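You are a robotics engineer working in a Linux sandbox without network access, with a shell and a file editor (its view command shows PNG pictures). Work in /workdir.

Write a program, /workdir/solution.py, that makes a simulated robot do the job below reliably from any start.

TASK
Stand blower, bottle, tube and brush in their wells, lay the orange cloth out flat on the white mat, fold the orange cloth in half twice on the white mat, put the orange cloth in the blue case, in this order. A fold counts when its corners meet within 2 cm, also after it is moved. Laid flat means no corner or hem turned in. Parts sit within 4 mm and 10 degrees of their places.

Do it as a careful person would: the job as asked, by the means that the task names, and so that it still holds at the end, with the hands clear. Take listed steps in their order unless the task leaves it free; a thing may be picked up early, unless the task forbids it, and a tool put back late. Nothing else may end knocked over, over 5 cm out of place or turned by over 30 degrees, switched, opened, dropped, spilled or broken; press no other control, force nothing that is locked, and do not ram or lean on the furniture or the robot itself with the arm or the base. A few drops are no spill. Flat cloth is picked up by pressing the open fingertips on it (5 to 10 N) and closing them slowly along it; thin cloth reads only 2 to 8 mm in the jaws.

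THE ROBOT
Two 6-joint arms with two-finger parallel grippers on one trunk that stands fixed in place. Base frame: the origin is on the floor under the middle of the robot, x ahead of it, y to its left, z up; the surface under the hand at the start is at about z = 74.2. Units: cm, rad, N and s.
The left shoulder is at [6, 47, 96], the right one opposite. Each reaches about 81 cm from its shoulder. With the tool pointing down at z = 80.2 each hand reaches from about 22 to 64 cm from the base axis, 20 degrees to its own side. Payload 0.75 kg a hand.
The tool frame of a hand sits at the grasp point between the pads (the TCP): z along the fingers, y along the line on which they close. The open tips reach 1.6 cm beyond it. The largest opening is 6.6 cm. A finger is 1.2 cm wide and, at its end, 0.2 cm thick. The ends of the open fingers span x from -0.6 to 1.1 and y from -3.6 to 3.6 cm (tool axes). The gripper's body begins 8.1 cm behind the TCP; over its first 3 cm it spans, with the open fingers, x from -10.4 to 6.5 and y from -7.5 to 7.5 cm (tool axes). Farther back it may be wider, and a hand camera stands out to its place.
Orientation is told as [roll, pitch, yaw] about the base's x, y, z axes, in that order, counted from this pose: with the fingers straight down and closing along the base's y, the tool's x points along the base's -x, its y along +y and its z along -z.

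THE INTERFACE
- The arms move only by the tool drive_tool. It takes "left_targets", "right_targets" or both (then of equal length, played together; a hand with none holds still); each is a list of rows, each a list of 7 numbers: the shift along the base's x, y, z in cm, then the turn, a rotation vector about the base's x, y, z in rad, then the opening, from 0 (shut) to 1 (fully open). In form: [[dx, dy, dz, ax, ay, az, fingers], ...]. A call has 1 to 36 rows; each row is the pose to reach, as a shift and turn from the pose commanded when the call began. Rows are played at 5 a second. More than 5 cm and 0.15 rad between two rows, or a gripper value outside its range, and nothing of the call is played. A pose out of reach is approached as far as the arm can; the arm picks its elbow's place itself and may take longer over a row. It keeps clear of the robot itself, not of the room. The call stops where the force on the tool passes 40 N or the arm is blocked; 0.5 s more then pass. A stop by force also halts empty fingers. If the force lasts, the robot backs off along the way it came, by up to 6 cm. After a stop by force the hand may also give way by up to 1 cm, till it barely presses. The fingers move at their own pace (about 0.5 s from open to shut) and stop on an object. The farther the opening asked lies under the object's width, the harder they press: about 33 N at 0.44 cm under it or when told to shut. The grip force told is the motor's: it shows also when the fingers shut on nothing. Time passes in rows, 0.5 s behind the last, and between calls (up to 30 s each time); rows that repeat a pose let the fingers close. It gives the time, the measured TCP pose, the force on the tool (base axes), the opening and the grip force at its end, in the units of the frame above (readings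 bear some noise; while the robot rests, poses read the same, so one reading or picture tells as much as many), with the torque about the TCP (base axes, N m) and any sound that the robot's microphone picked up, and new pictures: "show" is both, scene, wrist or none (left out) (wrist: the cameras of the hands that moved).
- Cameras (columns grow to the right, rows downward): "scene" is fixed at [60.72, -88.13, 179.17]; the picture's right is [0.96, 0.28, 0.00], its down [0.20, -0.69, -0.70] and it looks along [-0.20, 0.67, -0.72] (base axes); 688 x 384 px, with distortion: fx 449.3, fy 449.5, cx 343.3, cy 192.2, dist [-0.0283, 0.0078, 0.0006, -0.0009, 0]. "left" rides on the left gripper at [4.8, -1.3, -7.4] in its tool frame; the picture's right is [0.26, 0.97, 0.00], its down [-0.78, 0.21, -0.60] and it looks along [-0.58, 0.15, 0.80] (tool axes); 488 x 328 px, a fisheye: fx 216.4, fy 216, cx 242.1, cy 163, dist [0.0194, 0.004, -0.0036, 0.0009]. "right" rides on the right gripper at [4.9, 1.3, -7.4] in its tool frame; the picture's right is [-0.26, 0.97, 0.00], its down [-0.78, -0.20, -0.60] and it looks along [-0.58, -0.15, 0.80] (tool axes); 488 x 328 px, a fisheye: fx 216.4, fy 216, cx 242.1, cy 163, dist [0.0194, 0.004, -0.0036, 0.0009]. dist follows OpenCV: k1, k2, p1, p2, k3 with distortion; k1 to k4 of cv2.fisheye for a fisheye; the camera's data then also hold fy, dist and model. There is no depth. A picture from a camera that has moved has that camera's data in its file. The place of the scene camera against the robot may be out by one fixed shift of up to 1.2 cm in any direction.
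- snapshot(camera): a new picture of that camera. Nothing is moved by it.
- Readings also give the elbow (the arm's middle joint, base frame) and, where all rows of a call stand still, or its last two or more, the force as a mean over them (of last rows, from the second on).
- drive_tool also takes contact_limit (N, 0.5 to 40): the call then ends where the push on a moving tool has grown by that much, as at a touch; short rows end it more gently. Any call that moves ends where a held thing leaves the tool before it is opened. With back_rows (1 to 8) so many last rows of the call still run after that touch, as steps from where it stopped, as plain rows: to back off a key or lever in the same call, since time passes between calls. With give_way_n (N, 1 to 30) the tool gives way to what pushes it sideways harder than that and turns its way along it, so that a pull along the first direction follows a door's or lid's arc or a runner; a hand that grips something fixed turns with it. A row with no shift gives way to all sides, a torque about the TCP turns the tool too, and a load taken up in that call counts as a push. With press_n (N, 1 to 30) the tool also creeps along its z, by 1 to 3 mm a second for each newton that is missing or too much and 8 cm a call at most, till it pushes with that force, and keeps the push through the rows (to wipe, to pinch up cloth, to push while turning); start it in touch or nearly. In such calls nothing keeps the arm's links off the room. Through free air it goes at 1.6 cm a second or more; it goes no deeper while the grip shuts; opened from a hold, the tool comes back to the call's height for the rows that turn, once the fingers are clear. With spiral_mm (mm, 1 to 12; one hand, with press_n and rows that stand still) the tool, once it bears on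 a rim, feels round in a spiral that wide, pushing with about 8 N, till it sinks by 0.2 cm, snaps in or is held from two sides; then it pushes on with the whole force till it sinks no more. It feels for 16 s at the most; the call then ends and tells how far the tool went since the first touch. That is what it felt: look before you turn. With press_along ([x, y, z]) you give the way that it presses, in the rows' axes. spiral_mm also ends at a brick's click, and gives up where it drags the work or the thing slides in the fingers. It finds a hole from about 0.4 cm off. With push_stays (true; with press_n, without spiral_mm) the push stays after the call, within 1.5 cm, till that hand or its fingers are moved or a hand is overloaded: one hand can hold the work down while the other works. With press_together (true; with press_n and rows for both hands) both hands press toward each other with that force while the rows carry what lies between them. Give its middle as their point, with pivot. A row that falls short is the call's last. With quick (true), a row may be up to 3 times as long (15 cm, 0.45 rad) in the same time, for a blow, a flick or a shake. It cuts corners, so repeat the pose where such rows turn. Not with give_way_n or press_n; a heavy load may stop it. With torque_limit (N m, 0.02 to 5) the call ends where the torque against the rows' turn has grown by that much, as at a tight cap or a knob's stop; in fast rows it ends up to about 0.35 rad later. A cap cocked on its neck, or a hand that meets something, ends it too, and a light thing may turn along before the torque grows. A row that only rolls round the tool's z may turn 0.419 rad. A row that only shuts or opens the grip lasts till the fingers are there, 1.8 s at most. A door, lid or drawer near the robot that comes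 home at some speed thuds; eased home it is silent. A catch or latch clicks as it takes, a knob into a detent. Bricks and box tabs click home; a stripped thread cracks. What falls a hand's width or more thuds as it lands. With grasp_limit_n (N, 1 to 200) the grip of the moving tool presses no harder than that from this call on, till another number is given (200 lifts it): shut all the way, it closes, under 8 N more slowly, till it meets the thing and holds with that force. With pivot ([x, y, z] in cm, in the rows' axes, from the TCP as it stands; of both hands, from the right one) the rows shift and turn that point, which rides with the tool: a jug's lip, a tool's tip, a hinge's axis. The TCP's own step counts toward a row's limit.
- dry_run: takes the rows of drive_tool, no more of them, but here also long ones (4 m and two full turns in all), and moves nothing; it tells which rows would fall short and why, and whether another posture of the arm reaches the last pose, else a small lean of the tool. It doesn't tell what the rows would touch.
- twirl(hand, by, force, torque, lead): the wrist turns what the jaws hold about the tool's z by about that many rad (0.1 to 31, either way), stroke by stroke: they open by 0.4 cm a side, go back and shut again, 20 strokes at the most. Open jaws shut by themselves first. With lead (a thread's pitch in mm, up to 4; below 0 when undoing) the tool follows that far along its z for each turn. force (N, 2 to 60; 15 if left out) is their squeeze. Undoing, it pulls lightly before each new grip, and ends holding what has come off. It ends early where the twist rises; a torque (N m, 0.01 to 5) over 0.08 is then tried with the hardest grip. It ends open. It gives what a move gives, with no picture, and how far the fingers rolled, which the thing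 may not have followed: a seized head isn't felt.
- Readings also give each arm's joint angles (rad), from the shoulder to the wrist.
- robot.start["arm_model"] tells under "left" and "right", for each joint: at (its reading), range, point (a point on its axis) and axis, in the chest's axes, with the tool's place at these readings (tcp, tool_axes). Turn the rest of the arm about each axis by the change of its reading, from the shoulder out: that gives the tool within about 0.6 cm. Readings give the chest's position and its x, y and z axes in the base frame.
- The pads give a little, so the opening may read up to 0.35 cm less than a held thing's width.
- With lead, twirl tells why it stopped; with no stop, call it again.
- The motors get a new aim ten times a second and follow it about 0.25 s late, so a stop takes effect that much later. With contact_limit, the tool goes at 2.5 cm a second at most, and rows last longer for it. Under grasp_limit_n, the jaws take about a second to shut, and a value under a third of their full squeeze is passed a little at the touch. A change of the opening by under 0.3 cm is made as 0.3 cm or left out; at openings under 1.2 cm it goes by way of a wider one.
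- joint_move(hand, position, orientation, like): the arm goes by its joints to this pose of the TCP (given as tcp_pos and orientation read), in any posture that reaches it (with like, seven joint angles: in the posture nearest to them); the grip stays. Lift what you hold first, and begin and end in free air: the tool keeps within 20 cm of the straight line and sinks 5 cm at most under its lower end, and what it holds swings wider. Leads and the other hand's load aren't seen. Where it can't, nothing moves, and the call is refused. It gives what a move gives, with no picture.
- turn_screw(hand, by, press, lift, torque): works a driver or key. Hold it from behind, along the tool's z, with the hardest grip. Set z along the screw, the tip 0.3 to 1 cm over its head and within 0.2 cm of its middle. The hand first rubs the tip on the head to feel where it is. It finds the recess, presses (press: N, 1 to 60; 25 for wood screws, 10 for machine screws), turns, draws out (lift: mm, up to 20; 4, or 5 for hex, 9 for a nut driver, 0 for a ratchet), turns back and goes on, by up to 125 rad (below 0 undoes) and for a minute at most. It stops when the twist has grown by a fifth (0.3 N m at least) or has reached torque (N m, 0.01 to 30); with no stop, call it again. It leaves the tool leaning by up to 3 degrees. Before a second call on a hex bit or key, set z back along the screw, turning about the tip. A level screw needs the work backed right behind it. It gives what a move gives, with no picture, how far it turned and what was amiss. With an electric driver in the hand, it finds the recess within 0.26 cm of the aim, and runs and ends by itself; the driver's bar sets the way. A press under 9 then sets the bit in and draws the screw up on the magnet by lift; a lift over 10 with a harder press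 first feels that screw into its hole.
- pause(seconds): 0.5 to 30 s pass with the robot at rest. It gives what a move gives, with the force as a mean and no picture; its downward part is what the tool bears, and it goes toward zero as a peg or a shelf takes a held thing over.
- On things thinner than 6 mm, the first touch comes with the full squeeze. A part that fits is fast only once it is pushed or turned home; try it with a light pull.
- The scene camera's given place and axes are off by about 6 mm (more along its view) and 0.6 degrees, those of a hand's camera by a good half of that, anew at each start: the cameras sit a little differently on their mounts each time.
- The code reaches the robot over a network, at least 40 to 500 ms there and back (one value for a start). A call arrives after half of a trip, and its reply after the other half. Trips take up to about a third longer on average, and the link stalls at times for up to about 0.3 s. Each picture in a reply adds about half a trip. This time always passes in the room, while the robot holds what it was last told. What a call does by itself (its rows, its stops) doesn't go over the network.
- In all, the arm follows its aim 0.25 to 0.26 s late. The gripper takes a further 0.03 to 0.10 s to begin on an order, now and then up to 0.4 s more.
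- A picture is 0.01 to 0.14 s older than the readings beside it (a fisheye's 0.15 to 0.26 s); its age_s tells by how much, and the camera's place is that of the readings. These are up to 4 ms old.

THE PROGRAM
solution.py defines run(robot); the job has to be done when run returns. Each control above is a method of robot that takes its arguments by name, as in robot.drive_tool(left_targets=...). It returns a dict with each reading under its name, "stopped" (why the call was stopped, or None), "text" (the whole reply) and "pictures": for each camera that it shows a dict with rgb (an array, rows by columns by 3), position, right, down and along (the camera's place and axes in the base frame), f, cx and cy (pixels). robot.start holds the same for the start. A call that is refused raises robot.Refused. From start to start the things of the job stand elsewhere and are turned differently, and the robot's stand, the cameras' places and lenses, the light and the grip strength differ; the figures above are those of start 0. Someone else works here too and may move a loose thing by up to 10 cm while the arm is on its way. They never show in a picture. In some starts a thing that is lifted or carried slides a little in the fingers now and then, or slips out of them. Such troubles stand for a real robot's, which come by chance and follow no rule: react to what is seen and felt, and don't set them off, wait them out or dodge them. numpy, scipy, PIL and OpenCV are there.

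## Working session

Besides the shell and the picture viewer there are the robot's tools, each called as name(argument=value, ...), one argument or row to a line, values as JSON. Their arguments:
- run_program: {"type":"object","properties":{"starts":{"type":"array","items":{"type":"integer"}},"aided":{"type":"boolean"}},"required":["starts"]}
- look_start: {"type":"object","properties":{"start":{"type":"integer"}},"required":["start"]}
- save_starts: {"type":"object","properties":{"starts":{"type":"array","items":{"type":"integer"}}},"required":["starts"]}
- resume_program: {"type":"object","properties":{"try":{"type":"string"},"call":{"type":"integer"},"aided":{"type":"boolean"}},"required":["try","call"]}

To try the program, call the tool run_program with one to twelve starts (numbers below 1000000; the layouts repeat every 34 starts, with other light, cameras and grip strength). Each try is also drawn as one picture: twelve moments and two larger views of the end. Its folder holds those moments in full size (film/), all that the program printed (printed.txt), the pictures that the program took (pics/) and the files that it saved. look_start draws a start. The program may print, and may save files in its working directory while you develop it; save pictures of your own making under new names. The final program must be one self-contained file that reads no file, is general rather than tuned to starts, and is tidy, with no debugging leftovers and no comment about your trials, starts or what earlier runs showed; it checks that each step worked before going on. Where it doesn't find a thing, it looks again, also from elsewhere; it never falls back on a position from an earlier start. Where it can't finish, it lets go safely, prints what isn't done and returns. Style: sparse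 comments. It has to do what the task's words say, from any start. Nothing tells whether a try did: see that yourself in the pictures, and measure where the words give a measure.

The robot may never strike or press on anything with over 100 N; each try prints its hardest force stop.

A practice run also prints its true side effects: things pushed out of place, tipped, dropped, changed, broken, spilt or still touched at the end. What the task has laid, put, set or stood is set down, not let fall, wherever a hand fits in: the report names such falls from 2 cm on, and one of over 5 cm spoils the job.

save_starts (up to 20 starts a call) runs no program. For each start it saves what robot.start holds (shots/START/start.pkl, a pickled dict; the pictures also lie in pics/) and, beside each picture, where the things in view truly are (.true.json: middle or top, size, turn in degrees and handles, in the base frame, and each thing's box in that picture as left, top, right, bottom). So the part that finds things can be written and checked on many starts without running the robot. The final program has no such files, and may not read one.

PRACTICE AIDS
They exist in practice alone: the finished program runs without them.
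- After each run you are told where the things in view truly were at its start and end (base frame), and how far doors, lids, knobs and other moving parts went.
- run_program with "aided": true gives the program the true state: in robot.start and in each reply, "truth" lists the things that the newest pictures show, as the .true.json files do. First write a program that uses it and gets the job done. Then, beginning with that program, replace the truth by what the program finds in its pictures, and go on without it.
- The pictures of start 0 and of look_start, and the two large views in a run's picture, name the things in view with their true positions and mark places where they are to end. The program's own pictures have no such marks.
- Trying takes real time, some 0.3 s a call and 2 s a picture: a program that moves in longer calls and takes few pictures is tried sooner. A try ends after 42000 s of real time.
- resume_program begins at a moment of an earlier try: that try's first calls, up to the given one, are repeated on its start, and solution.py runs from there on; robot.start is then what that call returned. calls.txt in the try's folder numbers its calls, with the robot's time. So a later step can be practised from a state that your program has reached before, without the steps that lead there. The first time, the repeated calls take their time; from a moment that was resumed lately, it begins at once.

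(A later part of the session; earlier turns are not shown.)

```bash
cd /workdir && cat src/g_fold.py src/h_job.py src/z_run.py src/e_outline.py
```

```text
# ---------------------------------------------------------------- folding the cloth and putting it away

SCOOP = 0.8  # the right hand's lean while its lower finger is under the cloth


def on_lower_finger(point, R, opening):
    return point - R @ (TIP - [0, opening / 2, 0]), R


class Edge:
    """The right edge of the folded cloth, from the loose corners to the closed one, with the left hand's grip there."""

    def __init__(self, outline):
        self.loose, self.closed = outline.quad()[:2]
        self.along = unit(self.closed - self.loose)
        self.inward = np.cross(UP, self.along)
        self.grip = self.pinched = None

    def grips(self, flap):
        """The inner finger holds the layers down while the outer one rolls the fold up against it."""
        width = flap + 1.3
        for skew in (0, 0.15, 0.3, 0.45):
            out = heading(bearing(self.along) + skew)
            point = self.closed - flap * self.along + 1.5 * self.inward + width / 2 * out
            yield Grip(point, bearing(out), width, -width / 2 * out, 0.7 * np.cross(out, UP), -0.03)

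    def under(self, along, inward, z, roll=0.0, opening=FULL_OPEN):
        point = self.loose + along * self.along + inward * self.inward + z * UP
        return on_lower_finger(point, attitude(bearing(self.inward), SCOOP, roll - np.pi / 2), opening)


class Folder(Spreader):
    def first_fold(self, outline):
        """The cloth is hung from its middle line and laid down, which lines the halves up by itself."""
        near_right, far_right, far_left, near_left = outline.quad()
        middles = (near_left + far_left) / 2, (near_right + far_right) / 2
        across, way = unit(middles[0] - middles[1]), self.mat.R[:, 0]
        grips = {arm: Grip(middle - 2 * arm.side * across, bearing(across) - arm.side * np.pi / 2, 4.0) for arm, middle in zip(self.arms, middles)}
        if not all(self.can_take(arm, grip) for arm, grip in grips.items()):
            raise OutOfReach("the cloth's sides are out of reach")
        self.hover(grips)
        self.pinch(grips)
        self.cloth_at = self.mat.point(self.hem_line() + 7.3, 3.3)
        first, end = (self.left.tip + self.right.tip) / 2, self.cloth_at + 6 * way
        offsets = {arm: 0.98 * at_height(arm.tip - first, 0.0) for arm in grips}
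        turn = wrap(bearing(way) + np.pi / 2 - bearing(across))

        def along(*places, **options):
            self.draw({arm: [(at_height(point, MAT_Z + z) + rot(UP * share * turn) @ offsets[arm], grip.closing + share * turn)
                             for point, z, share in places] for arm, grip in grips.items()}, step=1.5, **options)

        along((first, 17, 0), (end - 20 * way, 17, 1), rest=4)
        along(*[(end - back * way, z, 1) for back, z in ((18.4, 14), (14, 11), (4, 4), (0, 1.1))])
        self.release(dict.fromkeys(grips, 4 * way))

    def hem_line(self):
        """Where on the mat the hems are to lie: within the left hand's reach, and with room for the right one beside the wells."""
        return np.clip(32 - self.mat.centre[0], -18, -10.5)

    def corner_near(self, point, outward, half):
        """The outermost point of the cloth on the mat near this place, as the right hand sees it."""
        view, grid = self.look(self.right), Grid(point, half, 0.08)
        cloth = grid.xy[ndimage.binary_opening(warmth(grid.draw(view, view.colours(), MAT_Z + 0.15)) > WARM, iterations=2)]
        if len(cloth) < 100:
            raise Lost("the cloth's corner is not in sight")
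        reach = cloth @ outward[:2]
        corner = at_height(cloth[reach > reach.max() - 0.3].mean(0), MAT_Z) + 0.3 * outward
        corner_note(self, view, grid, corner)  #D
        return corner

    def held_corner(self):
        """How far the corners stand out beside the right hand's fingertips, and lie back from them."""
        view = self.look(self.right)
        p, R = view.tool
        in_jaws = view.placed((view.p - p - R @ TIP) @ R[:, [2, 0, 1]], R[:, [2, 0, 1]].T @ view.R)
        column, row = in_jaws.project(np.zeros(3))
        rows, columns = np.nonzero(ndimage.binary_opening(warmth(view.colours()) > WARM))
        near = (rows > row - 28) & (rows < row + 45) & (columns > column - 110)
        outermost = near & (columns < np.min(columns[near], initial=999) + 4)
        if not outermost.any():
            return np.zeros(2)
        ahead, beside, _ = in_jaws.on_plane([columns[outermost].mean() - 2, rows[outermost].mean()], -0.27)
        return np.array([beside, -ahead])

    def slip_out(self, back, rise=0.0):
        """The right hand opens with its lower finger at rest, and draws that out from under the cloth."""
        arm = self.right
        tip, R = arm.tip, arm.pose[1]
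        self.follow({arm: [on_lower_finger(tip - 0.2 * gap * UP, R, gap) for gap in (0.7, 1.4, 2.0)]}, {arm: 2 / FULL_OPEN}, grasp_limit_n=200)
        self.go(arm, *[(arm.pose[0] + 3.2 * back + z * UP, R) for z in (rise, 7)], step=1)

    def take_edge(self, edge, flap, inset, is_held):
        """The left hand lifts the closed corner; the right one goes under all layers there, runs along the edge and shuts."""
        left, right = self.arms
        edge.grip = next((grip for grip in edge.grips(flap) if self.can_take(left, grip)), None)
        entry = [edge.under(9, 0, 1, 0.8), edge.under(6.5, 2, 0.3), edge.under(inset, 2, 0.3)]
        if not edge.grip or min(hand_gap(pose, FULL_OPEN, np.r_[self.obstacles(), self.case.spheres()]) for pose in entry) < -1:
            raise OutOfReach("the cloth's edge is out of reach")
        self.hover({left: edge.grip})
        self.pinch({left: edge.grip}, press=5, squeeze=200)
        edge.pinched, (p, R) = left.tip, left.pose
        tell(self, "pinched"); wide(self, "pinched", left)  #D
        for lift, inset in ((5.5, inset), (6.5, inset + 0.9), (5, inset + 1.3)):
            self.go(left, (p + lift * (UP - 0.2 * edge.along), R), step=1)
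            self.go(right, edge.under(2, -6, 12), edge.under(2, -2, 4), grip=1.0, rest=3)
            edge.loose = self.corner_near(edge.loose + edge.along, -unit(edge.along + edge.inward), 5)
            gate = (left.tip - edge.loose) @ edge.along + 0.5
            self.go(right, edge.under(gate, -1.5, 3, 0.8))
            self.go(right, edge.under(gate, 0, 1, 0.8), edge.under(gate, 2.5, 0.3, 0.8), edge.under(gate - 4, 2.3, 0.3), step=0.8)
            tell(self, "in"); wide(self, "in", right)  #D
            self.go(left, (p + 2 * UP + 0.5 * edge.along, R), step=1)
            self.go(right, edge.under(inset, 2, 0.3), step=0.6)
            self.follow({right: [edge.under(inset, 2, 1.5 - 1.2 * share, 0, share * FULL_OPEN) for share in np.linspace(1, 0, 9)[1:]]},
                        {right: 0.0}, rest=4, grasp_limit_n=200)
            tell(self, "shut"); wide(self, f"shut {right.opening}", right)  #D
            if left.opening > 0.07 and is_held():
                return
            self.slip_out(-edge.inward)
        self.go(left, (p + 0.5 * UP, R), step=1)
        self.unpinch({left: edge.grip})
        raise Lost("not all layers came between the fingers")

    def second_fold(self, outline):
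        """The half is hung by its right end; the other end is laid down, and the held one brought back on to it."""
        left, right = self.arms
        edge, (u, v), held = Edge(outline), self.mat.R.T[:2], np.zeros(2)

        def is_held():
            held[:] = self.held_corner()
            log("  held", held, held_truly(self))  #D
            return right.opening > 0.07 and 0.7 < held[0] < 3.2 and 1.0 < held[1] < 3.8

        def carry(*places, **options):
            """Places are the right fingertips' point and how far both hands are turned up with the hanging cloth."""
            closing = edge.grip.closing - bearing(edge.along) + self.mat.yaw
            self.move({left: [left.hand(point + span * u, closing, (0.7 + up) * heading(closing - np.pi / 2)) for point, up in places],
                       right: [right.hand(point, bearing(v), (SCOOP - up) * v) for point, up in places]}, rest=3, **options)
            if min(left.opening, right.opening) < 0.04:
                raise Lost("the cloth has slipped")

        self.take_edge(edge, 2.4, 1.3, is_held)
        span = (edge.pinched - right.tip) @ edge.along + 0.3
        start = self.mat.point(self.hem_line() + 3, max(-17, -12 - self.mat.centre[1]))
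        self.cloth_at = start + 5 * u + 13 * v
        carry((at_height(right.tip, MAT_Z + 7), 0.2), (start + 31 * UP, 0.4), step=1.5)
        tell(self, "hang"); snap(self, "hang")  #D
        carry(*[(start + way * v + z * UP, 0.4) for way, z in ((1.6, 28), (6, 25), (16, 18), (22, 13.5))], step=1.5)
        tell(self, "laid"); snap(self, "laid")  #D
        goal = start + 6 * v - 3 * u
        for short, z, up in ((6, 8, 0.2), (2, 4, 0), (0, 1.3, 0)):
            goal = self.corner_near(goal, -unit(u + v), 4 + short / 2)
            carry((goal + (held[0] + 0.4) * u + (0.85 * held[1] + 0.2 + short) * v + z * UP, up), step=1)
        tell(self, "down"); wide(self, "down", right)  #D
        self.land([left], 3)
        self.slip_out(-v)
        tell(self, "free")  #D
        self.unpinch({left: edge.grip})
        tell(self, "FOLDED"); wide(self, "free", right)  #D

    def in_case(self, outline):
        return np.abs(self.case.local(outline.points)[:, :2]).max() < Case.HALF

    def stow(self, outline):
        """The open edge is turned up against the inner finger, and by it the cloth is drawn in over the case's wall."""
        arm, edge, back = self.right, Edge(outline), self.case.R[:, 1]
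        flap, along = ((4.0, 6.2), (4.5, 7.0), (4.2, 5.5))[self.misses % 3]
        width = flap + 1.3
        grip = Grip(edge.loose + along * edge.along + (flap - width / 2) * edge.inward, bearing(edge.inward), width,
                    width / 2 * edge.inward, slope=0.06)
        if not self.can_take(arm, grip):
            raise OutOfReach("the folded cloth is out of reach")
        self.hover({arm: grip})
        self.pinch({arm: grip}, press=5, squeeze=200, thickness=0.25)
        tell(self, "pinch"); wide(self, "stow", arm)  #D
        pinched = arm.pose
        self.draw({arm: [(arm.tip + 3 * edge.inward + 5 * UP, grip.closing)]}, step=1.2, rest=3, leans={arm: 0.25 * edge.inward})
        view = self.look(arm)
        beneath = [edge.loose + x * edge.along + y * edge.inward for x in range(0, 8) for y in (2, 2.5, 3)]
        tell(self, "raised"); wide(self, "raised", arm); log("  beneath", np.mean(warmth(sample(view.colours(), view.project(beneath))) > WARM))  #D
        if np.mean(warmth(sample(view.colours(), view.project(beneath))) > WARM) > 0.6:
            self.misses += 1
            self.go(arm, (pinched[0] + 0.5 * UP, pinched[1]), step=1)
            self.unpinch({arm: grip})
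            tell(self, "back")  #D
            raise Lost("a layer has stayed on the mat")
        rough = Case.guess(self.scene(), self.mat)
        log("  case off", rough and rough.place - self.case.place)  #D
        if rough and norm(rough.centre - self.case.centre) > 2:
            self.place_case(rough)
        places = (2, 16), (4.5, 11), (7, 9), (12, 5)
        if V.get("drag"): places = (-5, 7.5), (0, 8.5), (5, 8), (12, 5.5)  #D
        self.draw({arm: [(at_height(arm.tip, MAT_Z + (7 if V.get("drag") else 16)), grip.closing)]}, step=1.2)
        self.cloth_at = self.case.point(0, 0, Case.FLOOR)
        for places, lean in (places, 0.0), ([(15, 0.8)], 0.4):
            self.draw({arm: [(self.case.point(along - 7.5, Case.HALF - way, Case.FLOOR + z), bearing(back)) for way, z in places]},
                      step=1.2, leans={arm: lean * back})
        tell(self, "in"); wide(self, "in", arm)  #D
        self.release({arm: UP - 3.3 * back}, {arm: lean * back})
        tell(self, "STOWED")  #D


# ---------------------------------------------------------------- the job

ROUNDS = 45


class Job(Folder):
    def __init__(self, robot):
        super().__init__(robot)
        self.cloth_state = "not laid flat, folded or in the case"

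    def pack_items(self):
        self.locate_case()
        for item in self.items:
            self.pack(item)
            log("PACKED", item.name, self.reading["t"])  #D
        self.heap = self.heap[:0]

    def next_step(self, outline, folds, last):
        """What to do with the cloth as it is seen now, and with how many sound folds that leaves it."""
        if folds and outline.is_folded(folds):
            return (self.second_fold, 2) if folds == 1 else (self.stow, 2)
        square = outline.area > 760 and outline.sides().min() > 25 and abs(wrap(outline.yaw() - self.mat.yaw)) < 0.4
        if square and np.abs(self.mat.local(outline.points)).max() < MAT_HALF + 0.3:
            if last != self.smooth and outline.sides().min() < SIDE - 0.9:
                return self.smooth, 0
            if outline.is_folded(0):
                return self.first_fold, 1
        return self.spread_once, 0

    def pack_cloth(self):
        """Where a step has gone wrong it is tried again, or the cloth is spread anew."""
        folds, last, stuck = 0, None, False
        for _ in range(ROUNDS):
            if folds == 2:
                self.park(self.left)
                self.locate_case()
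            outline = self.see_cloth(37 - 5 * folds)
            log("   shape", folds, outline.sides(), *outline.dents(), "CALL", self.ncalls); rel(self, "   true")  #D
            if folds == 2 and self.in_case(outline) and outline.is_folded(2):
                self.cloth_state = None
                return
            step, after = (self.spread_once, 0) if stuck else self.next_step(outline, folds, last)
            log("STEP", step.__name__)  #D
            folds, stuck = min(folds, after), False
            self.cloth_state = ("not laid flat, folded or in the case", "not folded twice or in the case", "not in the case")[folds]
            try:
                step(outline)
                folds, last = after, step
            except (Lost, OutOfReach) as trouble:
                log("LOST", repr(trouble), traceback.format_exc()[-300:] if isinstance(trouble, OutOfReach) else "")  #D
                stuck = isinstance(trouble, OutOfReach)
                self.drop_safely()
        raise Trouble("the cloth does not come right")

    def let_go_of_all(self):
        if self.held:
            self.rid_hand()
        self.drop_safely()
        self.park(*self.arms)

    def undone(self):
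        missing = [f"the {item.name} is not in its well" for item in self.items if item not in self.packed]
        return missing + [f"the cloth is {self.cloth_state}"] * bool(self.cloth_state)


def run(robot):
    job = Job(robot)
    try:
        job.calibrate()
        job.pack_items()
        job.pack_cloth()
        job.park(*job.arms)
    except Trouble as trouble:
        print(f"Stopped: {trouble}. Not done: {'; '.join(job.undone()) or 'nothing'}.")
        try:
            job.let_go_of_all()
        except Trouble as further:
            print(f"The hands could not be cleared: {further}.")


# ---------------------------------------------------------------- seeing cloth

SIDE = 29.8
WARM = 0.085
# after no, one and two folds: least and most area, shortest and longest sides, deepest dent
SHAPES = ((815, 920, (28.0, 31.5), 1.0),
          (390, 470, ([13.2, 28, 13.2, 28], [15.9, 31, 15.9, 31]), 1.3),
          (180, 245, (12.8, 16.1), 1.5))


def warmth(rgb):
    return (rgb[..., 0] - rgb[..., 1]) / (rgb.sum(-1) + 20)


class Vertex:
    """A place where the outline turns sharply; it may be a corner of the cloth or only the end of a fold."""

    def __init__(self, outline, index):
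        self.index = index
        self.point = outline.at(index)
        self.ways, self.runs, lines, bends = [], [], [], []
        for sense in (1, -1):
            points = outline.at(index + sense * np.arange(3, 14))
            way = np.linalg.svd(points - points.mean(0))[2][0]
            way *= np.sign(way @ (points[-1] - points[0]))
            self.ways.append(way)
            lines.append(points.mean(0))
            bends.append(np.abs(cross(way, points - points.mean(0))).max())
            self.runs.append(outline.straight_run(index, sense))
        self.angle = np.arccos(np.clip(self.ways[0] @ self.ways[1], -1, 1))
        self.outward = -unit(self.ways[0] + self.ways[1])
        tip = lines[0] + self.ways[0] * cross(lines[1] - lines[0], self.ways[1]) / (cross(*self.ways) + 1e-6)
        self.blunt, self.bend = norm(tip - self.point), max(bends)
        self.score = np.exp(-((self.angle - np.pi / 2) / 0.3) ** 2 - (self.blunt / 0.8) ** 2 - (self.bend / 0.25) ** 2)


class Outline:
    """The outline of the cloth on the table, counterclockwise, as some pictures agree on it."""

    STEP = 0.25

    def __init__(self, views, centre):
        self.views = views
        self.grid = Grid(centre, 42, 0.14)
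        cloth, bare = np.any([self.cover(view) for view in views], 0)
        mask = cv2.morphologyEx((cloth & ~bare).astype(np.uint8), cv2.MORPH_CLOSE, np.ones((3, 3)))
        contours = cv2.findContours(mask, cv2.RETR_EXTERNAL, cv2.CHAIN_APPROX_NONE)[0]
        self.area = max(map(cv2.contourArea, contours), default=0) * self.grid.step**2
        if self.area < 50:
            raise Lost("the cloth is not in sight")
        contour = max(contours, key=cv2.contourArea)
        self.mask = cv2.drawContours(np.zeros_like(mask), [contour], -1, 1, -1) > 0
        self.centre = at_height(self.grid.xy[self.mask].mean(0), MAT_Z)
        self.whole = np.sum(ndimage.binary_dilation(self.mask, iterations=2) & ~cloth & ~bare) < 25
        points = ndimage.gaussian_filter1d(self.grid.origin + self.grid.step * contour[:, 0, ::-1], 1.2, axis=0, mode="wrap")
        if cross(points, np.roll(points, -1, 0)).sum() < 0:
            points = points[::-1]
        length = np.r_[0, np.cumsum(norm(np.diff(points, axis=0)))]
        self.points = at_height(np.c_[[np.interp(np.arange(0, length[-1], self.STEP), length, c) for c in points.T]].T, MAT_Z)
        ahead, behind = (unit(np.roll(self.points, shift, 0) - self.points) for shift in (-7, 7))
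        sharpness = np.where(cross(ahead, behind) > 0, (ahead * behind).sum(1), -1)
        peaks = (sharpness > -0.8) & (sharpness == ndimage.maximum_filter1d(sharpness, 13, mode="wrap"))
        self.vertices = [Vertex(self, index) for index in np.flatnonzero(peaks)]

    def cover(self, view):
        """Where the picture shows cloth, and where it shows that there is none."""
        rgb = self.grid.draw(view, view.colours(), MAT_Z + 0.1)
        warm = warmth(rgb) > WARM
        return warm, ~warm & ((rgb.max(-1) > 85) | (greenness(rgb) > 0.06))

    def moved_in(self, view):
        return np.sum(ndimage.binary_erosion(self.mask, iterations=9) & self.cover(view)[1]) * self.grid.step**2 > 14

    def at(self, index):
        return self.points[index % len(self.points)]

    def straight_run(self, index, sense):
        """For how many steps from this point on the outline stays about straight."""
        points = self.at(index + sense * np.arange(int(SIDE / self.STEP) + 4))
        for count in range(8, len(points), 2):
            chord = points[count] - points[0]
            if np.abs(cross(unit(chord), points[:count] - points[0])).max() > 0.3 + 0.03 * norm(chord):
                break
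        return count - 2

    def depth(self, points):
        """How far points lie inside the outline."""
        contour = self.points[:, :2].astype(np.float32)
        return np.array([cv2.pointPolygonTest(contour, (float(x), float(y)), True) for x, y, _ in np.atleast_2d(points)])

    def quad(self, yaw=0.0):
        """Where straight lines fitted to the four sides meet, counterclockwise from the near right."""
        corners = at_height(cv2.boxPoints(cv2.minAreaRect(self.points[:, :2].astype(np.float32))), MAT_Z)
        middle = corners.mean(0)
        corners = np.array(sorted(corners, key=lambda corner: wrap(bearing(corner - middle) - yaw)))
        for _ in range(2):
            lines = []
            for a, b in zip(corners, np.roll(corners, -1, 0)):
                share, inside = (self.points - a) @ (b - a) / norm(b - a) ** 2, cross(unit(b - a), self.points - a)
                near = self.points[(np.abs(share - 0.5) < 0.42) & (inside < 4)]
                if len(near) < 8:
                    return corners
                fit = cv2.fitLine(near[:, :2].astype(np.float32), cv2.DIST_L1, 0, 0.01, 0.01).ravel()
                lines.append((at_height(fit[2:], MAT_Z), at_height(fit[:2], 0.0)))
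            corners = np.array([p + u * cross(q - p, v) / (cross(u, v) + 1e-6) for (p, u), (q, v) in zip(lines[-1:] + lines, lines)])
        return corners

    def sides(self):
        """The lengths of the right, far, left and near side."""
        return norm(np.roll(self.quad(), -1, 0) - self.quad())

    def yaw(self):
        near_right, far_right, far_left, near_left = self.quad()
        return bearing(far_right + far_left - near_right - near_left)

    def dents(self):
        """How far the outline falls short of its four corners, and of its sides at the most."""
        corners = self.quad()
        along = np.vstack([np.linspace(a, b, 21)[2:-2] for a, b in zip(corners, np.roll(corners, -1, 0))])
        return -self.depth(corners), -self.depth(along).min()

    def is_folded(self, times):
        """Whether this is the outline of the whole cloth, a half or a quarter of it, with nothing turned in or standing out."""
        least, most, (short, long), dent = SHAPES[times]
        sides, (corners, along) = self.sides(), self.dents()
        return (self.whole and least < self.area < most and corners.max() < dent and along < dent + 0.3
                and np.all(sides > short) and np.all(sides < long))
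```

```bash
cd /workdir && sed -n 1,330p src/a_core.py
```

```text
"""Packs a cleaning kit: four items into their wells, then a cloth, spread and folded twice, into the case."""
import contextlib
import copy
import itertools

import cv2
import numpy as np
from scipy import ndimage, optimize
from scipy.spatial.transform import Rotation

TABLE_Z, MAT_Z = 74.0, 74.2
MAT_HALF = 19.5
NEAR_EDGE, FAR_WALL, SIDE_WALL = -23.5, 31.5, 61.5  # the table's bounds, from the middle of the mat
STAND_X, STAND_Z = 18.0, 83.4  # the front edge of the plate that carries the arms
UP = np.array([0.0, 0.0, 1.0])
TOOL_DOWN = np.diag([-1.0, 1.0, -1.0])
JOINTS = [0, 1, 3, 4, 5, 6]
FULL_OPEN = 6.6
HAND_LENGTH, EASY_REACH = 21.6, 57.5
TIP = np.array([0.26, 0.0, 1.6])


class Trouble(Exception):
    """A step that cannot be done."""


class OutOfReach(Trouble):
    pass


# ---------------------------------------------------------------- geometry

def rot(vector):
    return cv2.Rodrigues(np.asarray(vector, float))[0]


def rotvec(matrix):
    return Rotation.from_matrix(matrix).as_rotvec()


def orthonormal(matrix):
    u, _, v = np.linalg.svd(np.asarray(matrix, float))
    return u @ v


def norm(v):
    return np.linalg.norm(v, axis=-1)


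def unit(v):
    v = np.asarray(v, float)
    return v / (norm(v)[..., None] + 1e-12)


def at_height(xy, z):
    xy = np.asarray(xy, float)
    return np.concatenate([xy[..., :2], np.broadcast_to(z, xy.shape[:-1])[..., None]], -1)


def heading(angle):
    return np.array([np.cos(angle), np.sin(angle), 0.0])


def bearing(v):
    return np.arctan2(v[1], v[0])


def cross(a, b):
    return a[..., 0] * b[..., 1] - a[..., 1] * b[..., 0]


def wrap(angle, period=2 * np.pi):
    return (angle + period / 2) % period - period / 2


def attitude(yaw, tilt=0.0, roll=0.0):
    """Fingers down, swung by tilt towards the bearing yaw, then rolled about their own axis."""
    return rot(UP * yaw) @ rot([0, -tilt, 0]) @ rot(UP * roll) @ TOOL_DOWN


def sample(image, uv):
    uv = np.asarray(uv, np.float32)
    flat = uv.reshape(-1, 1, 2) if uv.ndim != 3 else uv
    out = cv2.remap(image, flat, None, cv2.INTER_LINEAR, borderValue=(np.nan,) * 4)
    return out.reshape(uv.shape[:-1] + image.shape[2:])


def peak(profile, score=None):
    """Sub-sample place and height of each row's maximum."""
    score = np.nan_to_num(profile if score is None else score)
    rows = np.arange(len(profile))
    j = np.clip(score.argmax(1), 1, profile.shape[1] - 2)
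    a, b, c = (np.nan_to_num(profile[rows, j + k]) for k in (-1, 0, 1))
    shift = np.clip(0.5 * (a - c) / np.minimum(a - 2 * b + c, -1e-6), -1, 1)
    return j + shift, np.where((b >= a) & (b >= c), score[rows, j], 0)


# ---------------------------------------------------------------- cameras

BLACK, WHITE, GREEN, TEAL, YELLOW, ORANGE, RED, BLUE = range(8)
# each colour as it is lit plainly, with a sheen, and in shade
PALETTE = np.array([[(32, 32, 32)] * 3, [(130, 130, 130)] * 3, [(82, 116, 95), (82, 116, 95), (40, 58, 46)],
                    [(35, 105, 102), (110, 152, 150), (32, 58, 56)], [(137, 115, 29), (190, 172, 100), (70, 58, 18)],
                    [(165, 88, 38), (190, 125, 85), (80, 42, 18)], [(100, 38, 32), (150, 90, 84), (55, 24, 21)],
                    [(70, 105, 155), (110, 135, 170), (25, 45, 75)]], np.float32)


def tint(rgb):
    level = rgb.mean(-1, keepdims=True)
    return np.concatenate([(rgb - level) / (3 * level + 12), 0.08 * np.log(np.clip(level, 32, 130))], -1)


def likeness(rgb):
    """How much each pixel is of each colour of the palette."""
    tints = tint(PALETTE).reshape(-1, 4)
    score = (tint(rgb) @ tints.T - 0.5 * norm(tints) ** 2) / 0.03**2
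    score = np.exp(score.reshape(rgb.shape[:-1] + PALETTE.shape[:2]).max(-1) - score.max(-1, keepdims=True))
    return score / score.sum(-1, keepdims=True)


class View:
    """A picture with the pose of its camera."""

    def __init__(self, picture):
        self.rgb = picture["rgb"]
        self.p = np.array(picture["position"], float)
        self.R = orthonormal(np.array([picture["right"], picture["down"], picture["along"]]).T)
        self.f = np.array([picture["f"], picture.get("fy", picture["f"])])
        self.c = np.array([picture["cx"], picture["cy"]])
        self.dist = np.r_[picture.get("dist", []), np.zeros(5)]
        self.fisheye = picture.get("model") == "fisheye"
        self.white = np.ones(3)
        self.hidden = None

    def placed(self, p, R):
        view = copy.copy(self)
        view.p, view.R = p, R
        return view

    def project(self, points):
        X = (np.asarray(points, float) - self.p) @ self.R
        k = self.dist
        if self.fisheye:
            r = np.hypot(X[..., 0], X[..., 1]) + 1e-9
            t = np.minimum(np.arctan2(r, X[..., 2]), 1.6)
            bent = t * (1 + t**2 * (k[0] + t**2 * (k[1] + t**2 * (k[2] + t**2 * k[3]))))
            return X[..., :2] * (bent / r)[..., None] * self.f + self.c
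        depth = np.maximum(X[..., 2], 1.0)
        x, y = np.clip(X[..., 0] / depth, -2, 2), np.clip(X[..., 1] / depth, -2, 2)
        r2 = x * x + y * y
        s = 1 + r2 * (k[0] + r2 * (k[1] + r2 * k[4]))
        return np.stack([x * s + 2 * k[2] * x * y + k[3] * (r2 + 2 * x * x),
                         y * s + k[2] * (r2 + 2 * y * y) + 2 * k[3] * x * y], -1) * self.f + self.c

    def rays(self, uv):
        m = (np.asarray(uv, float) - self.c) / self.f
        k = self.dist
        if self.fisheye:
            t = r = norm(m) + 1e-9
            for _ in range(5):
                t = r / (1 + t**2 * (k[0] + t**2 * (k[1] + t**2 * (k[2] + t**2 * k[3]))))
            return np.concatenate([m * (np.sin(t) / r)[..., None], np.cos(t)[..., None]], -1) @ self.R.T
        x, y = m[..., 0], m[..., 1]
        for _ in range(5):
            r2 = x * x + y * y
            s = 1 + r2 * (k[0] + r2 * (k[1] + r2 * k[4]))
            x, y = ((m[..., 0] - 2 * k[2] * x * y - k[3] * (r2 + 2 * x * x)) / s,
                    (m[..., 1] - k[2] * (r2 + 2 * y * y) - 2 * k[3] * x * y) / s)
        return unit(np.stack([x, y, np.ones_like(x)], -1)) @ self.R.T

    def on_plane(self, uv, z):
        ray = self.rays(uv)
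        return self.p + ray * ((z - self.p[2]) / np.minimum(ray[..., 2], -1e-3))[..., None]

    def colours(self, blur=0.7):
        rgb = cv2.GaussianBlur(self.rgb.astype(np.float32), (0, 0), blur) / self.white.astype(np.float32)
        if self.hidden is not None:
            rgb[self.hidden] = np.nan
        return rgb

    def across(self, points, tangents, reach):
        """Pixel strips that cross an outline from its left to its right."""
        uv = self.project(points)
        t = unit(self.project(points + 0.02 * unit(tangents)) - uv)
        normal = np.c_[-t[:, 1], t[:, 0]]
        steps = np.arange(-reach, reach + 0.1, 0.5)
        return uv, normal, steps, uv[:, None] + normal[:, None] * steps[None, :, None]

    def edges(self, points, outward, colours, reach):
        """Looks near these points for where their colours end; gives which were found, the pixels and normals."""
        uv, normal, steps, strips = self.across(points, np.cross(outward, points - self.p), reach + 4)
        rgb = sample(self.colours(0.5), strips)
        change = norm(rgb[:, 10:-6] - rgb[:, 6:-10])
        ends = (change > 7) & (change >= ndimage.maximum_filter1d(change, 3))
        if colours is not None:
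            inner, outer = rgb[:, 4:-12] + 4, rgb[:, 12:-4] + 4
            brighter = np.log(inner.mean(-1) / outer.mean(-1)) * np.where(colours == BLACK, -1, 1)[:, None]
            richer = ((tint(inner) - tint(outer))[..., :3] * unit(tint(PALETTE[colours, :1])[..., :3])).sum(-1)
            ends &= np.where(colours[:, None] <= WHITE, brighter > 0.12, richer > 0.02)
        j, height = peak(change, np.where(ends, np.sqrt(change) * (1 - 0.05 * np.abs(steps[8:-8])), 0))
        return height > 0, uv + normal * (steps[8] + 0.5 * j)[:, None], normal


def greenness(rgb):
    return (rgb[..., 1] - rgb[..., 0]) / (rgb.sum(-1) + 20)


class Grid:
    """A top view of a level plane; rows run along x and columns along y."""

    def __init__(self, centre, half, step):
        half = np.broadcast_to(half, 2)
        self.step = step
        self.origin = np.asarray(centre[:2], float) - half
        self.shape = tuple(int(round(2 * h / step)) + 1 for h in half)
        self.xy = self.origin + step * np.stack(np.indices(self.shape), -1)

    def draw(self, view, image, z):
        return sample(image, view.project(at_height(self.xy, z)))

    def cell(self, xy):
        return (np.asarray(xy)[..., :2] - self.origin) / self.step


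# ---------------------------------------------------------------- the mat as a landmark

class Mat:
    def __init__(self, centre, yaw):
        self.centre, self.yaw = at_height(centre, MAT_Z), yaw
        self.R = rot(UP * yaw)
        along = np.arange(-17, 17.1)
        sides = [heading(yaw + k * np.pi / 2) for k in range(4)]
        self.edge = np.vstack([self.centre + MAT_HALF * n + np.outer(along, np.cross(n, UP)) for n in sides])
        self.tangent = np.repeat([np.cross(n, UP) for n in sides], len(along), 0)

    def point(self, x, y, z=0.0):
        return self.centre + self.R @ np.array([x, y, z], float)

    def local(self, points):
        return (at_height(points, MAT_Z) - self.centre) @ self.R[:, :2]

    def ground(self, points):
        return np.where(np.abs(self.local(points)).max(-1) < MAT_HALF, MAT_Z, TABLE_Z)

    def on_table(self, points, margin=0.0):
        x, y = np.moveaxis(self.local(points), -1, 0)
        return (x > NEAR_EDGE + margin) & (x < FAR_WALL - margin) & (np.abs(y) < SIDE_WALL - margin)

    @classmethod
    def find(cls, views):
        """The best match of a white square in a green surround, or None."""
        grid = Grid((48, 0), (50, 60), 0.5)
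        evidence = np.zeros((2,) + grid.shape, np.float32)
        for view in views:
            top = np.nan_to_num(grid.draw(view, view.colours(), MAT_Z))
            green = (greenness(top) > 0.075) & (top[..., 1] > top[..., 2])
            white = ~green & (top.min(-1) > 0.7 * top.max(-1)) & (top.min(-1) > 0.62 * np.percentile(top.min(-1), 95))
            evidence += np.array([white, green]) * (1.0 if view.fisheye else 2.0)
        offsets = Grid((0, 0), 30, 0.5).xy
        best = (0.0, None, None)
        for yaw in np.radians(np.arange(-44, 46, 2)):
            reach = np.abs(offsets @ rot(UP * yaw)[:2, :2]).max(-1)
            inner = ((reach > MAT_HALF - 4) & (reach < MAT_HALF)).astype(np.float32)
            outer = ((reach > MAT_HALF) & (reach < MAT_HALF + 3)).astype(np.float32)
            sums = [cv2.filter2D(evidence[0] - evidence[1], -1, k / k.sum(), borderType=cv2.BORDER_CONSTANT)
                    for k in (inner, -outer)]
            score = np.minimum(sums[0], -sums[1]) + 0.5 * (sums[0] - sums[1])
            i = np.unravel_index(score.argmax(), score.shape)
            if score[i] > best[0]:
                best = (score[i], grid.xy[i], yaw)
        return cls(best[1], best[2]) if best[0] > 0.5 else None

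    def edges_in(self, view, reach):
        """Edge points of the mat, the pixels where they show, and the edge normals there."""
        uv, normal, steps, strips = view.across(self.edge, self.tangent, reach + 4)
        rgb = sample(view.colours(), strips)
        red, green = rgb[..., 0], greenness(rgb)
        fits = ((green[:, :-12] - green[:, 12:] > 0.05) & (green[:, :-12] > 0.07) & (np.abs(green[:, 12:]) < 0.07)
                & (red[:, 12:] > 1.5 * red[:, :-12]) & (red[:, :-12] > 15) & (rgb[:, :-12, 1] > rgb[:, :-12, 2]))
        rise = red[:, 8:-4] - red[:, 4:-8]
        j, height = peak(rise, np.where(fits, rise, 0))
        found = height > 8
        return self.edge[found], (uv + normal * (steps[6] + 0.5 * j)[:, None])[found], normal[found]

    def white_in(self, view):
        inside = self.centre + 0.85 * (self.edge - self.centre)
        rgb = sample(view.rgb.astype(np.float32), view.project(inside))
        rgb = rgb[(rgb.min(-1) > 70) & (rgb.min(-1) > 0.7 * rgb.max(-1)) & (rgb.max(-1) < 250)]
        return rgb / rgb.mean(-1, keepdims=True)


def finger_outline():
    """Points and tangents on the outline of the open fingertips, in tool axes."""
    runs = (([-0.22, 3.33, 1.59], [0.74, 3.33, 1.59], np.linspace(0.25, 0.75, 6), -1),
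            ([-0.22, 3.33, 1.59], [-0.574, 3.425, 0.59], np.linspace(0.3, 3, 10), 1),
            ([0.74, 3.586, 1.59], [0.947, 4.005, 0.59], np.linspace(0.3, 2.5, 10), -1))
    points, tangents = [], []
    for side in (-1, 1):
        for a, b, steps, sense in runs:
            a, b = np.multiply(a, [1, side, 1]), np.multiply(b, [1, side, 1])
            points += [a + (b - a) * t for t in steps]
            tangents += [(b - a) * sense * side] * len(steps)
    return np.array(points), np.array(tangents)


# ---------------------------------------------------------------- one arm

class Arm:
    """Kinematics, calibration and motion of one arm. Poses are true TCP poses unless named nominal."""

    # joint zeros, base shift, base tilt, link lengths, camera shift, camera turn, tool shift
    PRIOR = np.r_[0.04, 0.015, 0.015, [0.04] * 3, 2.0, 2.0, 0.6, [0.01] * 2, [0.2] * 2, [0.5] * 3, [0.006] * 3, [0.05] * 3]
    FRICTION = np.array([2.0, 19.5, 5.5, 2.0, 3.5, 1.0]) / 1000

    def __init__(self, rig, name):
        self.rig, self.name = rig, name
        self.side = 1 if name == "left" else -1
        start = rig.reading
        model = start["arm_model"][name]
        chest, axes = np.array(start["chest position"]), orthonormal(np.array(start["chest axes"]).T)
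        self.q0 = np.array(model["at"])[JOINTS]
        self.limits = np.array(model["range"])[JOINTS]
        self.points = chest + np.array(model["point"])[JOINTS] @ axes.T
        self.axes = unit(np.array(model["axis"])[JOINTS]) @ axes.T
        self.p0, self.R0 = chest + axes @ model["tcp"], axes @ orthonormal(np.array(model["tool_axes"]).T)
        self.shoulder = self.points[1]
        self.errors = np.zeros(len(self.PRIOR))
        self.play = np.zeros(6)
        self.grip = 1.0
        self.white = np.ones(3)
```

```bash
cd /workdir && sed -n 330,660p src/a_core.py; cat src/b_survey.py
```

```text
        self.white = np.ones(3)
        self.hidden = None
        self.mount = None
        self.sightings = []
        self.finger_edges = None

    # -- model

    @property
    def q(self):
        return np.array(self.rig.reading[self.name + "_joint angles"])[JOINTS]

    @property
    def opening(self):
        return self.rig.reading[self.name + "_opening"]

    @property
    def pose(self):
        return self.forward(self.q)[:2]

    @property
    def tip(self):
        p, R = self.pose
        return p + R @ TIP

    @property
    def closing(self):
        return bearing(self.pose[1][:, 1])

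    @property
    def slope(self):
        return self.pose[1][2, 1]

    @property
    def force(self):
        return np.array(self.rig.reading[self.name + "_contact_force"])

    def forward(self, q, errors=None):
        """TCP, tool axes, and the points and axes of the joints."""
        e = self.errors if errors is None else errors
        R = rot([e[9], e[10], 0])
        t = self.shoulder - R @ self.shoulder + e[6:9]
        points, axes = np.empty((6, 3)), np.empty((6, 3))
        for i in range(6):
            if i in (2, 3):
                t = t + R @ unit(self.points[i] - self.points[i - 1]) * e[9 + i]
            points[i], axes[i] = R @ self.points[i] + t, R @ self.axes[i]
            R = R @ rot(self.axes[i] * (q[i] + e[i] - self.q0[i]))
            t = points[i] - R @ self.points[i]
        return R @ (self.p0 + self.R0 @ e[19:22]) + t, R @ self.R0, points, axes

    def nominal(self, q):
        return self.forward(q, np.zeros_like(self.errors))[:2]

    def inverse(self, p, R, q=None, slack=False):
        """Joint readings for a pose, well inside the joints' ranges, or None; with slack, near enough will do."""
        if q is None:
            yaw = bearing(p - 20 * R[:, 2] - self.shoulder)
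            roll = rotvec(attitude(yaw).T @ R)[2]
            q = np.array([-self.side * yaw, 0.3, 1.3, 0, 1.2, roll * np.sign(self.axes[5] @ self.R0[:, 2])])
        low, high = self.limits[:, 0] + 0.08, self.limits[:, 1] - 0.08
        low[2] = 0.3 if slack else 0.45
        for _ in range(25):
            now, turn, points, axes = self.forward(q)
            miss = np.r_[p - now, 20 * rotvec(R @ turn.T)]
            if np.abs(miss).max() < 0.005:
                return q
            J = np.vstack([np.cross(axes, now - points).T, 20 * axes.T])
            step = np.linalg.solve(J.T @ J + 0.05 * np.eye(6), J.T @ miss)
            q = np.clip(q + step * min(1, 0.5 / np.abs(step).max()), low, high)
        return q if slack and np.abs(miss).max() < 1.5 else None

    def leaning(self, tip, closing, leans):
        """The first of these leans (level vectors, rad) that leaves the arm an easy reach, else the best."""
        tilts = norm(leans)[:, None]
        along = unit(leans) * np.sin(tilts) - UP * np.cos(tilts)
        wrist = tip - HAND_LENGTH * along - self.shoulder - self.errors[6:9]
        reach = norm(wrist) + 0.25 * np.maximum(0.0, -wrist[:, 2])
        best = np.argmin(np.maximum(reach, EASY_REACH))
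        z = along[best]
        y = unit(np.cross(z, heading(closing + np.pi / 2)))
        R = np.array([np.cross(y, z), y, z]).T
        return (tip - R @ TIP, R), reach[best]

    def hand(self, tip, closing, lean=np.zeros(3)):
        """A pose with the fingertips at tip and tool y along the bearing closing, leaning out as far as the reach needs."""
        outward = heading(bearing(tip - self.shoulder))
        return self.leaning(tip, closing, lean + np.outer(np.linspace(0, 1.3, 200), outward))[0]

    def radial_hand(self, tip):
        return self.hand(tip, bearing(tip - self.shoulder) + np.pi / 2)

    def level_hand(self, tip, closing, lean=np.zeros(3)):
        """As hand, but with both fingertips at one height; None where no such pose reaches."""
        across = heading(closing + np.pi / 2)
        outward = across * np.sign(across @ (tip - self.shoulder))
        pose, reach = self.leaning(tip, closing, np.outer(np.arange(lean @ outward, 0.76, 0.02), outward))
        return pose if reach < EASY_REACH + 0.8 else None

    def reach(self, pose):
        """How far the wrist lies from the shoulder."""
        p, R = pose
        return norm(p + R @ TIP - HAND_LENGTH * R[:, 2] - self.shoulder - self.errors[6:9])

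    def reaches(self, *poses):
        """Whether these poses keep the elbow and the wrist bent."""
        return all(self.reach(pose) < EASY_REACH + 0.8 and (q := self.inverse(*pose)) is not None and q[4] > 0.17 for pose in poses)

    def camera(self, p, R, errors=None):
        e = self.errors if errors is None else errors
        return p + R @ (self.mount[0] + e[13:16]), R @ rot(e[16:19]) @ self.mount[1]

    def view(self, reading):
        view = View(reading["pictures"][self.name])
        view.q = np.array(reading[self.name + "_joint angles"])[JOINTS]
        view.opening = reading[self.name + "_opening"]
        view.white = self.white
        p, R = self.nominal(view.q)
        if self.mount is None:
            self.mount = R.T @ (view.p - p), R.T @ view.R
        view.hidden = self.hidden if view.opening > FULL_OPEN - 0.3 else None
        # the camera's given place is finer than the joint readings
        _, _, points, axes = self.forward(view.q, np.zeros_like(self.errors))
        J = np.vstack([np.cross(axes, view.p - points).T, 20 * axes.T])
        miss = np.r_[view.p - p - R @ self.mount[0], 20 * rotvec(view.R @ (R @ self.mount[1]).T)]
        view.q = view.q + np.linalg.solve(J.T @ J + 25 * np.eye(6), J.T @ miss)
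        return self.corrected(view)

    def corrected(self, view, errors=None):
        tool = self.forward(view.q, errors)[:2]
        view = view.placed(*self.camera(*tool, errors))
        view.tool = tool
        return view

    # -- calibration

    def fit(self, scale):
        def misses(e):
            parts = [e / self.PRIOR * scale]
            for view, (points, pixels, normal) in self.sightings:
                parts.append(0.5 * ((self.corrected(view, e).project(points) - pixels) * normal).sum(1))
            if self.finger_edges:
                view, points, pixels, normal = self.finger_edges
                seen = view.placed(*self.camera(np.zeros(3), np.eye(3), e)).project(points)
                parts.append(0.7 * ((seen - pixels) * normal).sum(1))
            return np.concatenate(parts)

        for _ in range(3):
            r = misses(self.errors)
            J = np.array([misses(self.errors + d) - r for d in np.diag(self.PRIOR * 0.01)]).T / 0.01
            weight = 1 / (1 + (r / scale) ** 2)
            weight[:len(self.PRIOR)] = 1
            self.errors = self.errors - self.PRIOR * np.linalg.solve(J.T * weight @ J, J.T * weight @ r)
        return np.median(np.abs(r[len(self.PRIOR):])) * 2

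    def calibrate(self, views, mat):
        """Fits the arm's errors to the mat's edges and the outline of the fingers; gives the miss in pixels."""
        backdrop = np.percentile([view.rgb.mean(-1) for view in views], 80, axis=0).astype(np.float32)
        backdrop = cv2.GaussianBlur(backdrop, (0, 0), 0.7)
        outline, tangents = finger_outline()
        for reach in (45, 25, 12, 5, 3):
            self.sightings = [(view, mat.edges_in(self.corrected(view), reach)) for view in views]
            if reach < 30:
                in_hand = views[0].placed(*self.camera(np.zeros(3), np.eye(3)))
                uv, normal, steps, strips = in_hand.across(outline, tangents, reach + 1)
                grey = sample(backdrop, strips)
                j, height = peak(grey[:, 4:] - grey[:, :-4])
                found = height > 8
                pixels = uv + normal * (steps[2] + 0.5 * j)[:, None]
                self.finger_edges = views[0], outline[found], pixels[found], normal[found]
            miss = self.fit(reach / 10)
        blobs = ndimage.label(backdrop < 0.4 * np.percentile(backdrop, 90))[0]
        rim = np.r_[blobs[-1], blobs[:, 0], blobs[:, -1]]
        self.hidden = ndimage.binary_dilation(ndimage.binary_fill_holes(np.isin(blobs, rim[rim > 0])), iterations=3)
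        whites = np.vstack([mat.white_in(self.corrected(view)) for view in views])
        if len(whites) > 20:
            self.white = np.median(whites, 0)
        return miss if sum(len(s[1][0]) for s in self.sightings) > 150 else np.inf

    # -- motion

    def lead(self, q, play):
        """How far the joints must be told past q to get there against sag and friction."""
        _, _, points, _ = self.forward(q)
        arm = norm((0.45 * points[2] + 0.55 * points[5] - self.shoulder)[:2])
        return q + self.FRICTION * play - np.array([0, 0.0006 * arm, 0, 0, 0, 0])

    def sweep(self, start, end, shares):
        """Poses on the way between two, swung about the shoulder and with the wrist kept off its stop."""
        ends = []
        for p, R in (start, end):
            yaw = bearing(p - self.shoulder)
            R = rot(-UP * yaw) @ R
            lean = unit(np.cross(R[:, 2], UP)) * np.arccos(np.clip(-R[2, 2], -1, 1))
            ends.append(np.r_[yaw, norm((p - self.shoulder)[:2]), p[2], lean, rotvec(rot(-lean) @ R @ TOOL_DOWN)[2]])
        change = ends[1] - ends[0]
        if abs(wrap(change[-1])) < 0.6:
            change[-1] = wrap(change[-1])
        return [(at_height(self.shoulder + x[1] * heading(x[0]), x[2]), rot(UP * x[0]) @ rot(x[3:6]) @ attitude(x[6]))
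                for x in ends[0] + np.outer(shares, change)]

    def passes(self, start, end):
        return self.reaches(*self.sweep(start, end, np.linspace(0.1, 0.9, 9)))

    def rows(self, poses, grips, pace=1):
        """Rows of drive_tool that take the true tool through these poses, with the joints and their play at the end."""
        q, play = self.q, self.play
        p0, R0 = self.nominal(self.lead(q, play))
        rows, last = [], np.zeros(6)
        for (p, R), grip in zip(poses, grips):
            ahead = self.inverse(p, R, q, slack=True)
            if ahead is None:
                raise OutOfReach(f"the {self.name} hand cannot reach {np.round(p)}")
            play = np.clip(play + (ahead - q) / np.maximum(0.15 * self.FRICTION, 0.001), -1, 1)
            q = ahead
            p, R = self.nominal(self.lead(q, play))
            step = np.r_[p - p0, rotvec(R @ R0.T)] - last
            last = last + step / max(1, norm(step[:3]) / (4.9 * pace), norm(step[3:]) / (0.145 * pace))
            rows.append([*map(float, last), float(grip)])
        return rows, q, play


class Rig:
    """The robot: both arms, their cameras and the scene camera."""

    def __init__(self, robot):
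        self.robot = robot
        self.reading = robot.start
        self.left, self.right = Arm(self, "left"), Arm(self, "right")
        self.arms = self.left, self.right
        self.scene_pose = None
        self.scene_white = np.ones(3)

    def call(self, tool, **arguments):
        try:
            reply = getattr(self.robot, tool)(**arguments)
        except self.robot.Refused as refusal:
            raise Trouble(f"{tool} was refused: {refusal}") from refusal
        self.reading = {**self.reading, **reply}
        return reply

    def look(self, arm):
        return arm.view({**self.reading, **self.call("snapshot", camera=arm.name)})

    def scene(self, reply=None):
        view = View((reply or self.call("snapshot", camera="scene"))["pictures"]["scene"])
        view.white = self.scene_white
        return view.placed(*self.scene_pose) if self.scene_pose else view

    def follow(self, paths, grips=None, rest=1, **options):
        """Plays equally long lists of poses, one for each arm; gives the reason for a stop, if any."""
        grips = grips or {}
        paths = {arm: list(path) + [path[-1]] * rest for arm, path in paths.items()}
        count = len(next(iter(paths.values())))
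        openings = {arm: np.r_[np.linspace(arm.grip, grips.get(arm, arm.grip), count - rest + 1)[1:],
                               [grips.get(arm, arm.grip)] * rest] for arm in paths}
        for arm, path in paths.items():
            if count > 36:
                arm.rows(path, openings[arm])
        for part in np.array_split(np.arange(count), -(-count // 36)):
            before = {arm: arm.q for arm in paths}
            plans = {arm: arm.rows([path[i] for i in part], openings[arm][part], 3 if options.get("quick") else 1)
                     for arm, path in paths.items()}
            reply = self.call("drive_tool", **{arm.name + "_targets": plan[0] for arm, plan in plans.items()}, **options)
            for arm, (_, q, play) in plans.items():
                # a joint that has not moved has only taken up play
                taken_up = np.clip(play + (q - arm.q) / arm.FRICTION, -1, 1)
                arm.play = play if reply["stopped"] else np.where(np.abs(arm.q - before[arm]) > 0.005, play, taken_up)
                arm.grip = openings[arm][part[-1]]
            if reply["stopped"]:
                return reply["stopped"]
        return None

    def move(self, routes, grips=None, step=2.5, rest=1, **options):
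        """Sweeps each arm through its list of poses, all in step."""
        def rows_for(arm, leg):
            poses = arm.sweep(*routes[arm][leg:leg + 2], np.linspace(0, 1, 7))
            return 6 * max(max(norm(b[0] - a[0]) / step, norm(rotvec(b[1] @ a[1].T)) / min(0.1, 0.06 * step))
                           for a, b in zip(poses, poses[1:]))

        routes = {arm: [arm.pose] + list(route) for arm, route in routes.items()}
        paths = {arm: [] for arm in routes}
        for leg in range(len(next(iter(routes.values()))) - 1):
            shares = np.linspace(0, 1, int(max(rows_for(arm, leg) for arm in routes)) + 2)[1:]
            for arm, route in routes.items():
                paths[arm] += arm.sweep(*route[leg:leg + 2], shares)
        return self.follow(paths, grips, rest, **options)

    def trace(self, routes, grips=None, step=2.0, rest=1, leans=None, **options):
        """Moves the fingertips through lists of (point, bearing of closing), all in step."""
        nodes, leans = {}, {**dict.fromkeys(routes, np.zeros(3)), **(leans or {})}
        for arm, route in routes.items():
            closing = route[0][1] + wrap(arm.closing - route[0][1])
            nodes[arm] = np.array([[*arm.tip, closing]] + [[*point, angle] for point, angle in route])
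        misfit = {arm: rotvec(arm.pose[1] @ arm.hand(n[0, :3], n[0, 3], leans[arm])[1].T) for arm, n in nodes.items()}
        rows = np.max([np.maximum(norm(np.diff(n[:, :3], axis=0)) / step, np.abs(np.diff(n[:, 3])) / 0.09)
                       for n in nodes.values()], axis=0)
        rows[0] = max(rows[0], max(norm(m) for m in misfit.values()) / 0.08, 1)
        marks = np.r_[0, np.cumsum(rows)]
        times = np.linspace(0, marks[-1], int(marks[-1]) + 2)[1:]
        paths = {arm: [] for arm in routes}
        for arm, n in nodes.items():
            for time in times:
                node = np.array([np.interp(time, marks, column) for column in n.T])
                R = rot(misfit[arm] * max(0, 1 - time / marks[1])) @ arm.hand(node[:3], node[3], leans[arm])[1]
                paths[arm].append((node[:3] - R @ TIP, R))
        return self.follow(paths, grips, rest, **options)

    def go(self, arm, *poses, grip=None, **options):
        return self.move({arm: poses}, None if grip is None else {arm: grip}, **options)

    def lower(self, arm, pose, heights, **options):
        """Comes down towards a pose in stages, each of which corrects what friction left of the last."""
        for height in heights:
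            if self.go(arm, (pose[0] + height * UP, pose[1]), step=0.8, **options):
                return False
        return True

    def fingers(self, grips, rows=2, **options):
        """Sets the openings and leaves the arms as they are."""
        targets = {arm.name + "_targets": [[0.0] * 6 + [float(g)] for g in np.r_[np.linspace(arm.grip, grip, rows + 1)[1:], grip]]
                   for arm, grip in grips.items()}
        for arm, grip in grips.items():
            arm.grip = grip
        return self.call("drive_tool", **targets, **options)


# ---------------------------------------------------------------- getting to know the workplace

class Cell(Rig):
    """The robot in its workplace, with everything measured against the mat."""

    def __init__(self, robot):
        super().__init__(robot)
        self.mat = None

    def home(self, arm):
        p = arm.shoulder + np.array([25.0, -9.0 * arm.side, 6.0])
        return p, attitude(bearing(p - arm.shoulder))

    def park(self, *arms):
        routes = {}
        for arm in arms:
            p, R = arm.pose
            routes[arm] = [(at_height(p, max(p[2], 92.0)), R), self.home(arm)]
        self.move(routes, step=3.5)

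    def radial(self, arm, p, tilt=0.0, roll=0.0):
        return np.asarray(p, float), attitude(bearing(p - arm.shoulder), tilt, roll)

    def find_mat(self):
        start = self.robot.start
        views = [self.scene(start)] + [arm.view(start) for arm in self.arms]
        for lean in (0.0, 0.3, None):
            self.mat = Mat.find(views)
            if self.mat:
                return
            if lean is None:
                raise Trouble("the white mat is not to be seen")
            for arm in self.arms:
                self.go(arm, (self.home(arm)[0] + 6 * UP, attitude(-arm.side * (0.9 - 2 * lean), lean)))
                views.append(self.look(arm))
            views.append(self.scene())

    def calibration_views(self, arm, plan):
        views = []
        for reach, turn, z, tilt, roll in plan:
            yaw = bearing(self.mat.centre - arm.shoulder) + arm.side * turn
            pose = at_height(arm.shoulder + reach * heading(yaw), z), attitude(yaw, tilt, arm.side * roll)
            try:
                self.go(arm, pose, step=3.5, rest=2)
            except OutOfReach:
                continue
            views.append(self.look(arm))
        return views

    def calibrate(self):
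        self.find_mat()
        plans = ([(32, 0.0, 101, 0.05, 0.0), (40, 0.45, 101, -0.25, -1.1), (50, 0.35, 99, 0.0, -1.0), (50, 0.0, 100, -0.3, 0.0),
                  (47, -0.2, 96, 0.0, 0.9), (40, -0.15, 94, 0.4, 0.6), (46, 0.0, 108, 0.35, -0.4)],
                 [(36, 0.2, 104, 0.0, -0.4), (52, 0.1, 97, -0.2, -0.5), (44, -0.1, 99, 0.1, 0.5), (36, -0.1, 96, 0.2, 0.2)])
        self.park(*self.arms)
        for arm in self.arms:
            views = []
            for plan in plans:
                views += self.calibration_views(arm, plan)
                if views and arm.calibrate(views, self.mat) < 0.45:
                    break
            else:
                raise Trouble(f"the {arm.name} camera does not make out the mat")
            if arm is self.left:
                self.mat = Mat(self.mat.centre[:2] - arm.errors[6:8], self.mat.yaw)
                arm.errors[6:8] = 0
                arm.calibrate(views, self.mat)
            self.park(arm)
        self.calibrate_scene()

    def calibrate_scene(self):
        given = self.scene()
        prior = np.r_[[1.5] * 3, [0.015] * 3]
        x = np.zeros(6)

        def moved(x):
            return given.placed(given.p + x[:3], rot(x[3:]) @ given.R)

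        for reach in (14, 6, 3):
            points, pixels, normal = self.mat.edges_in(moved(x), reach)
            x = optimize.least_squares(
                lambda x: np.r_[((moved(x).project(points) - pixels) * normal).sum(1), 0.5 * x / prior],
                x, x_scale=prior, loss="soft_l1", f_scale=reach / 8).x
        view = moved(x)
        self.scene_pose = view.p, view.R
        whites = self.mat.white_in(view)
        if len(whites) > 20:
            self.scene_white = np.median(whites, 0)
```

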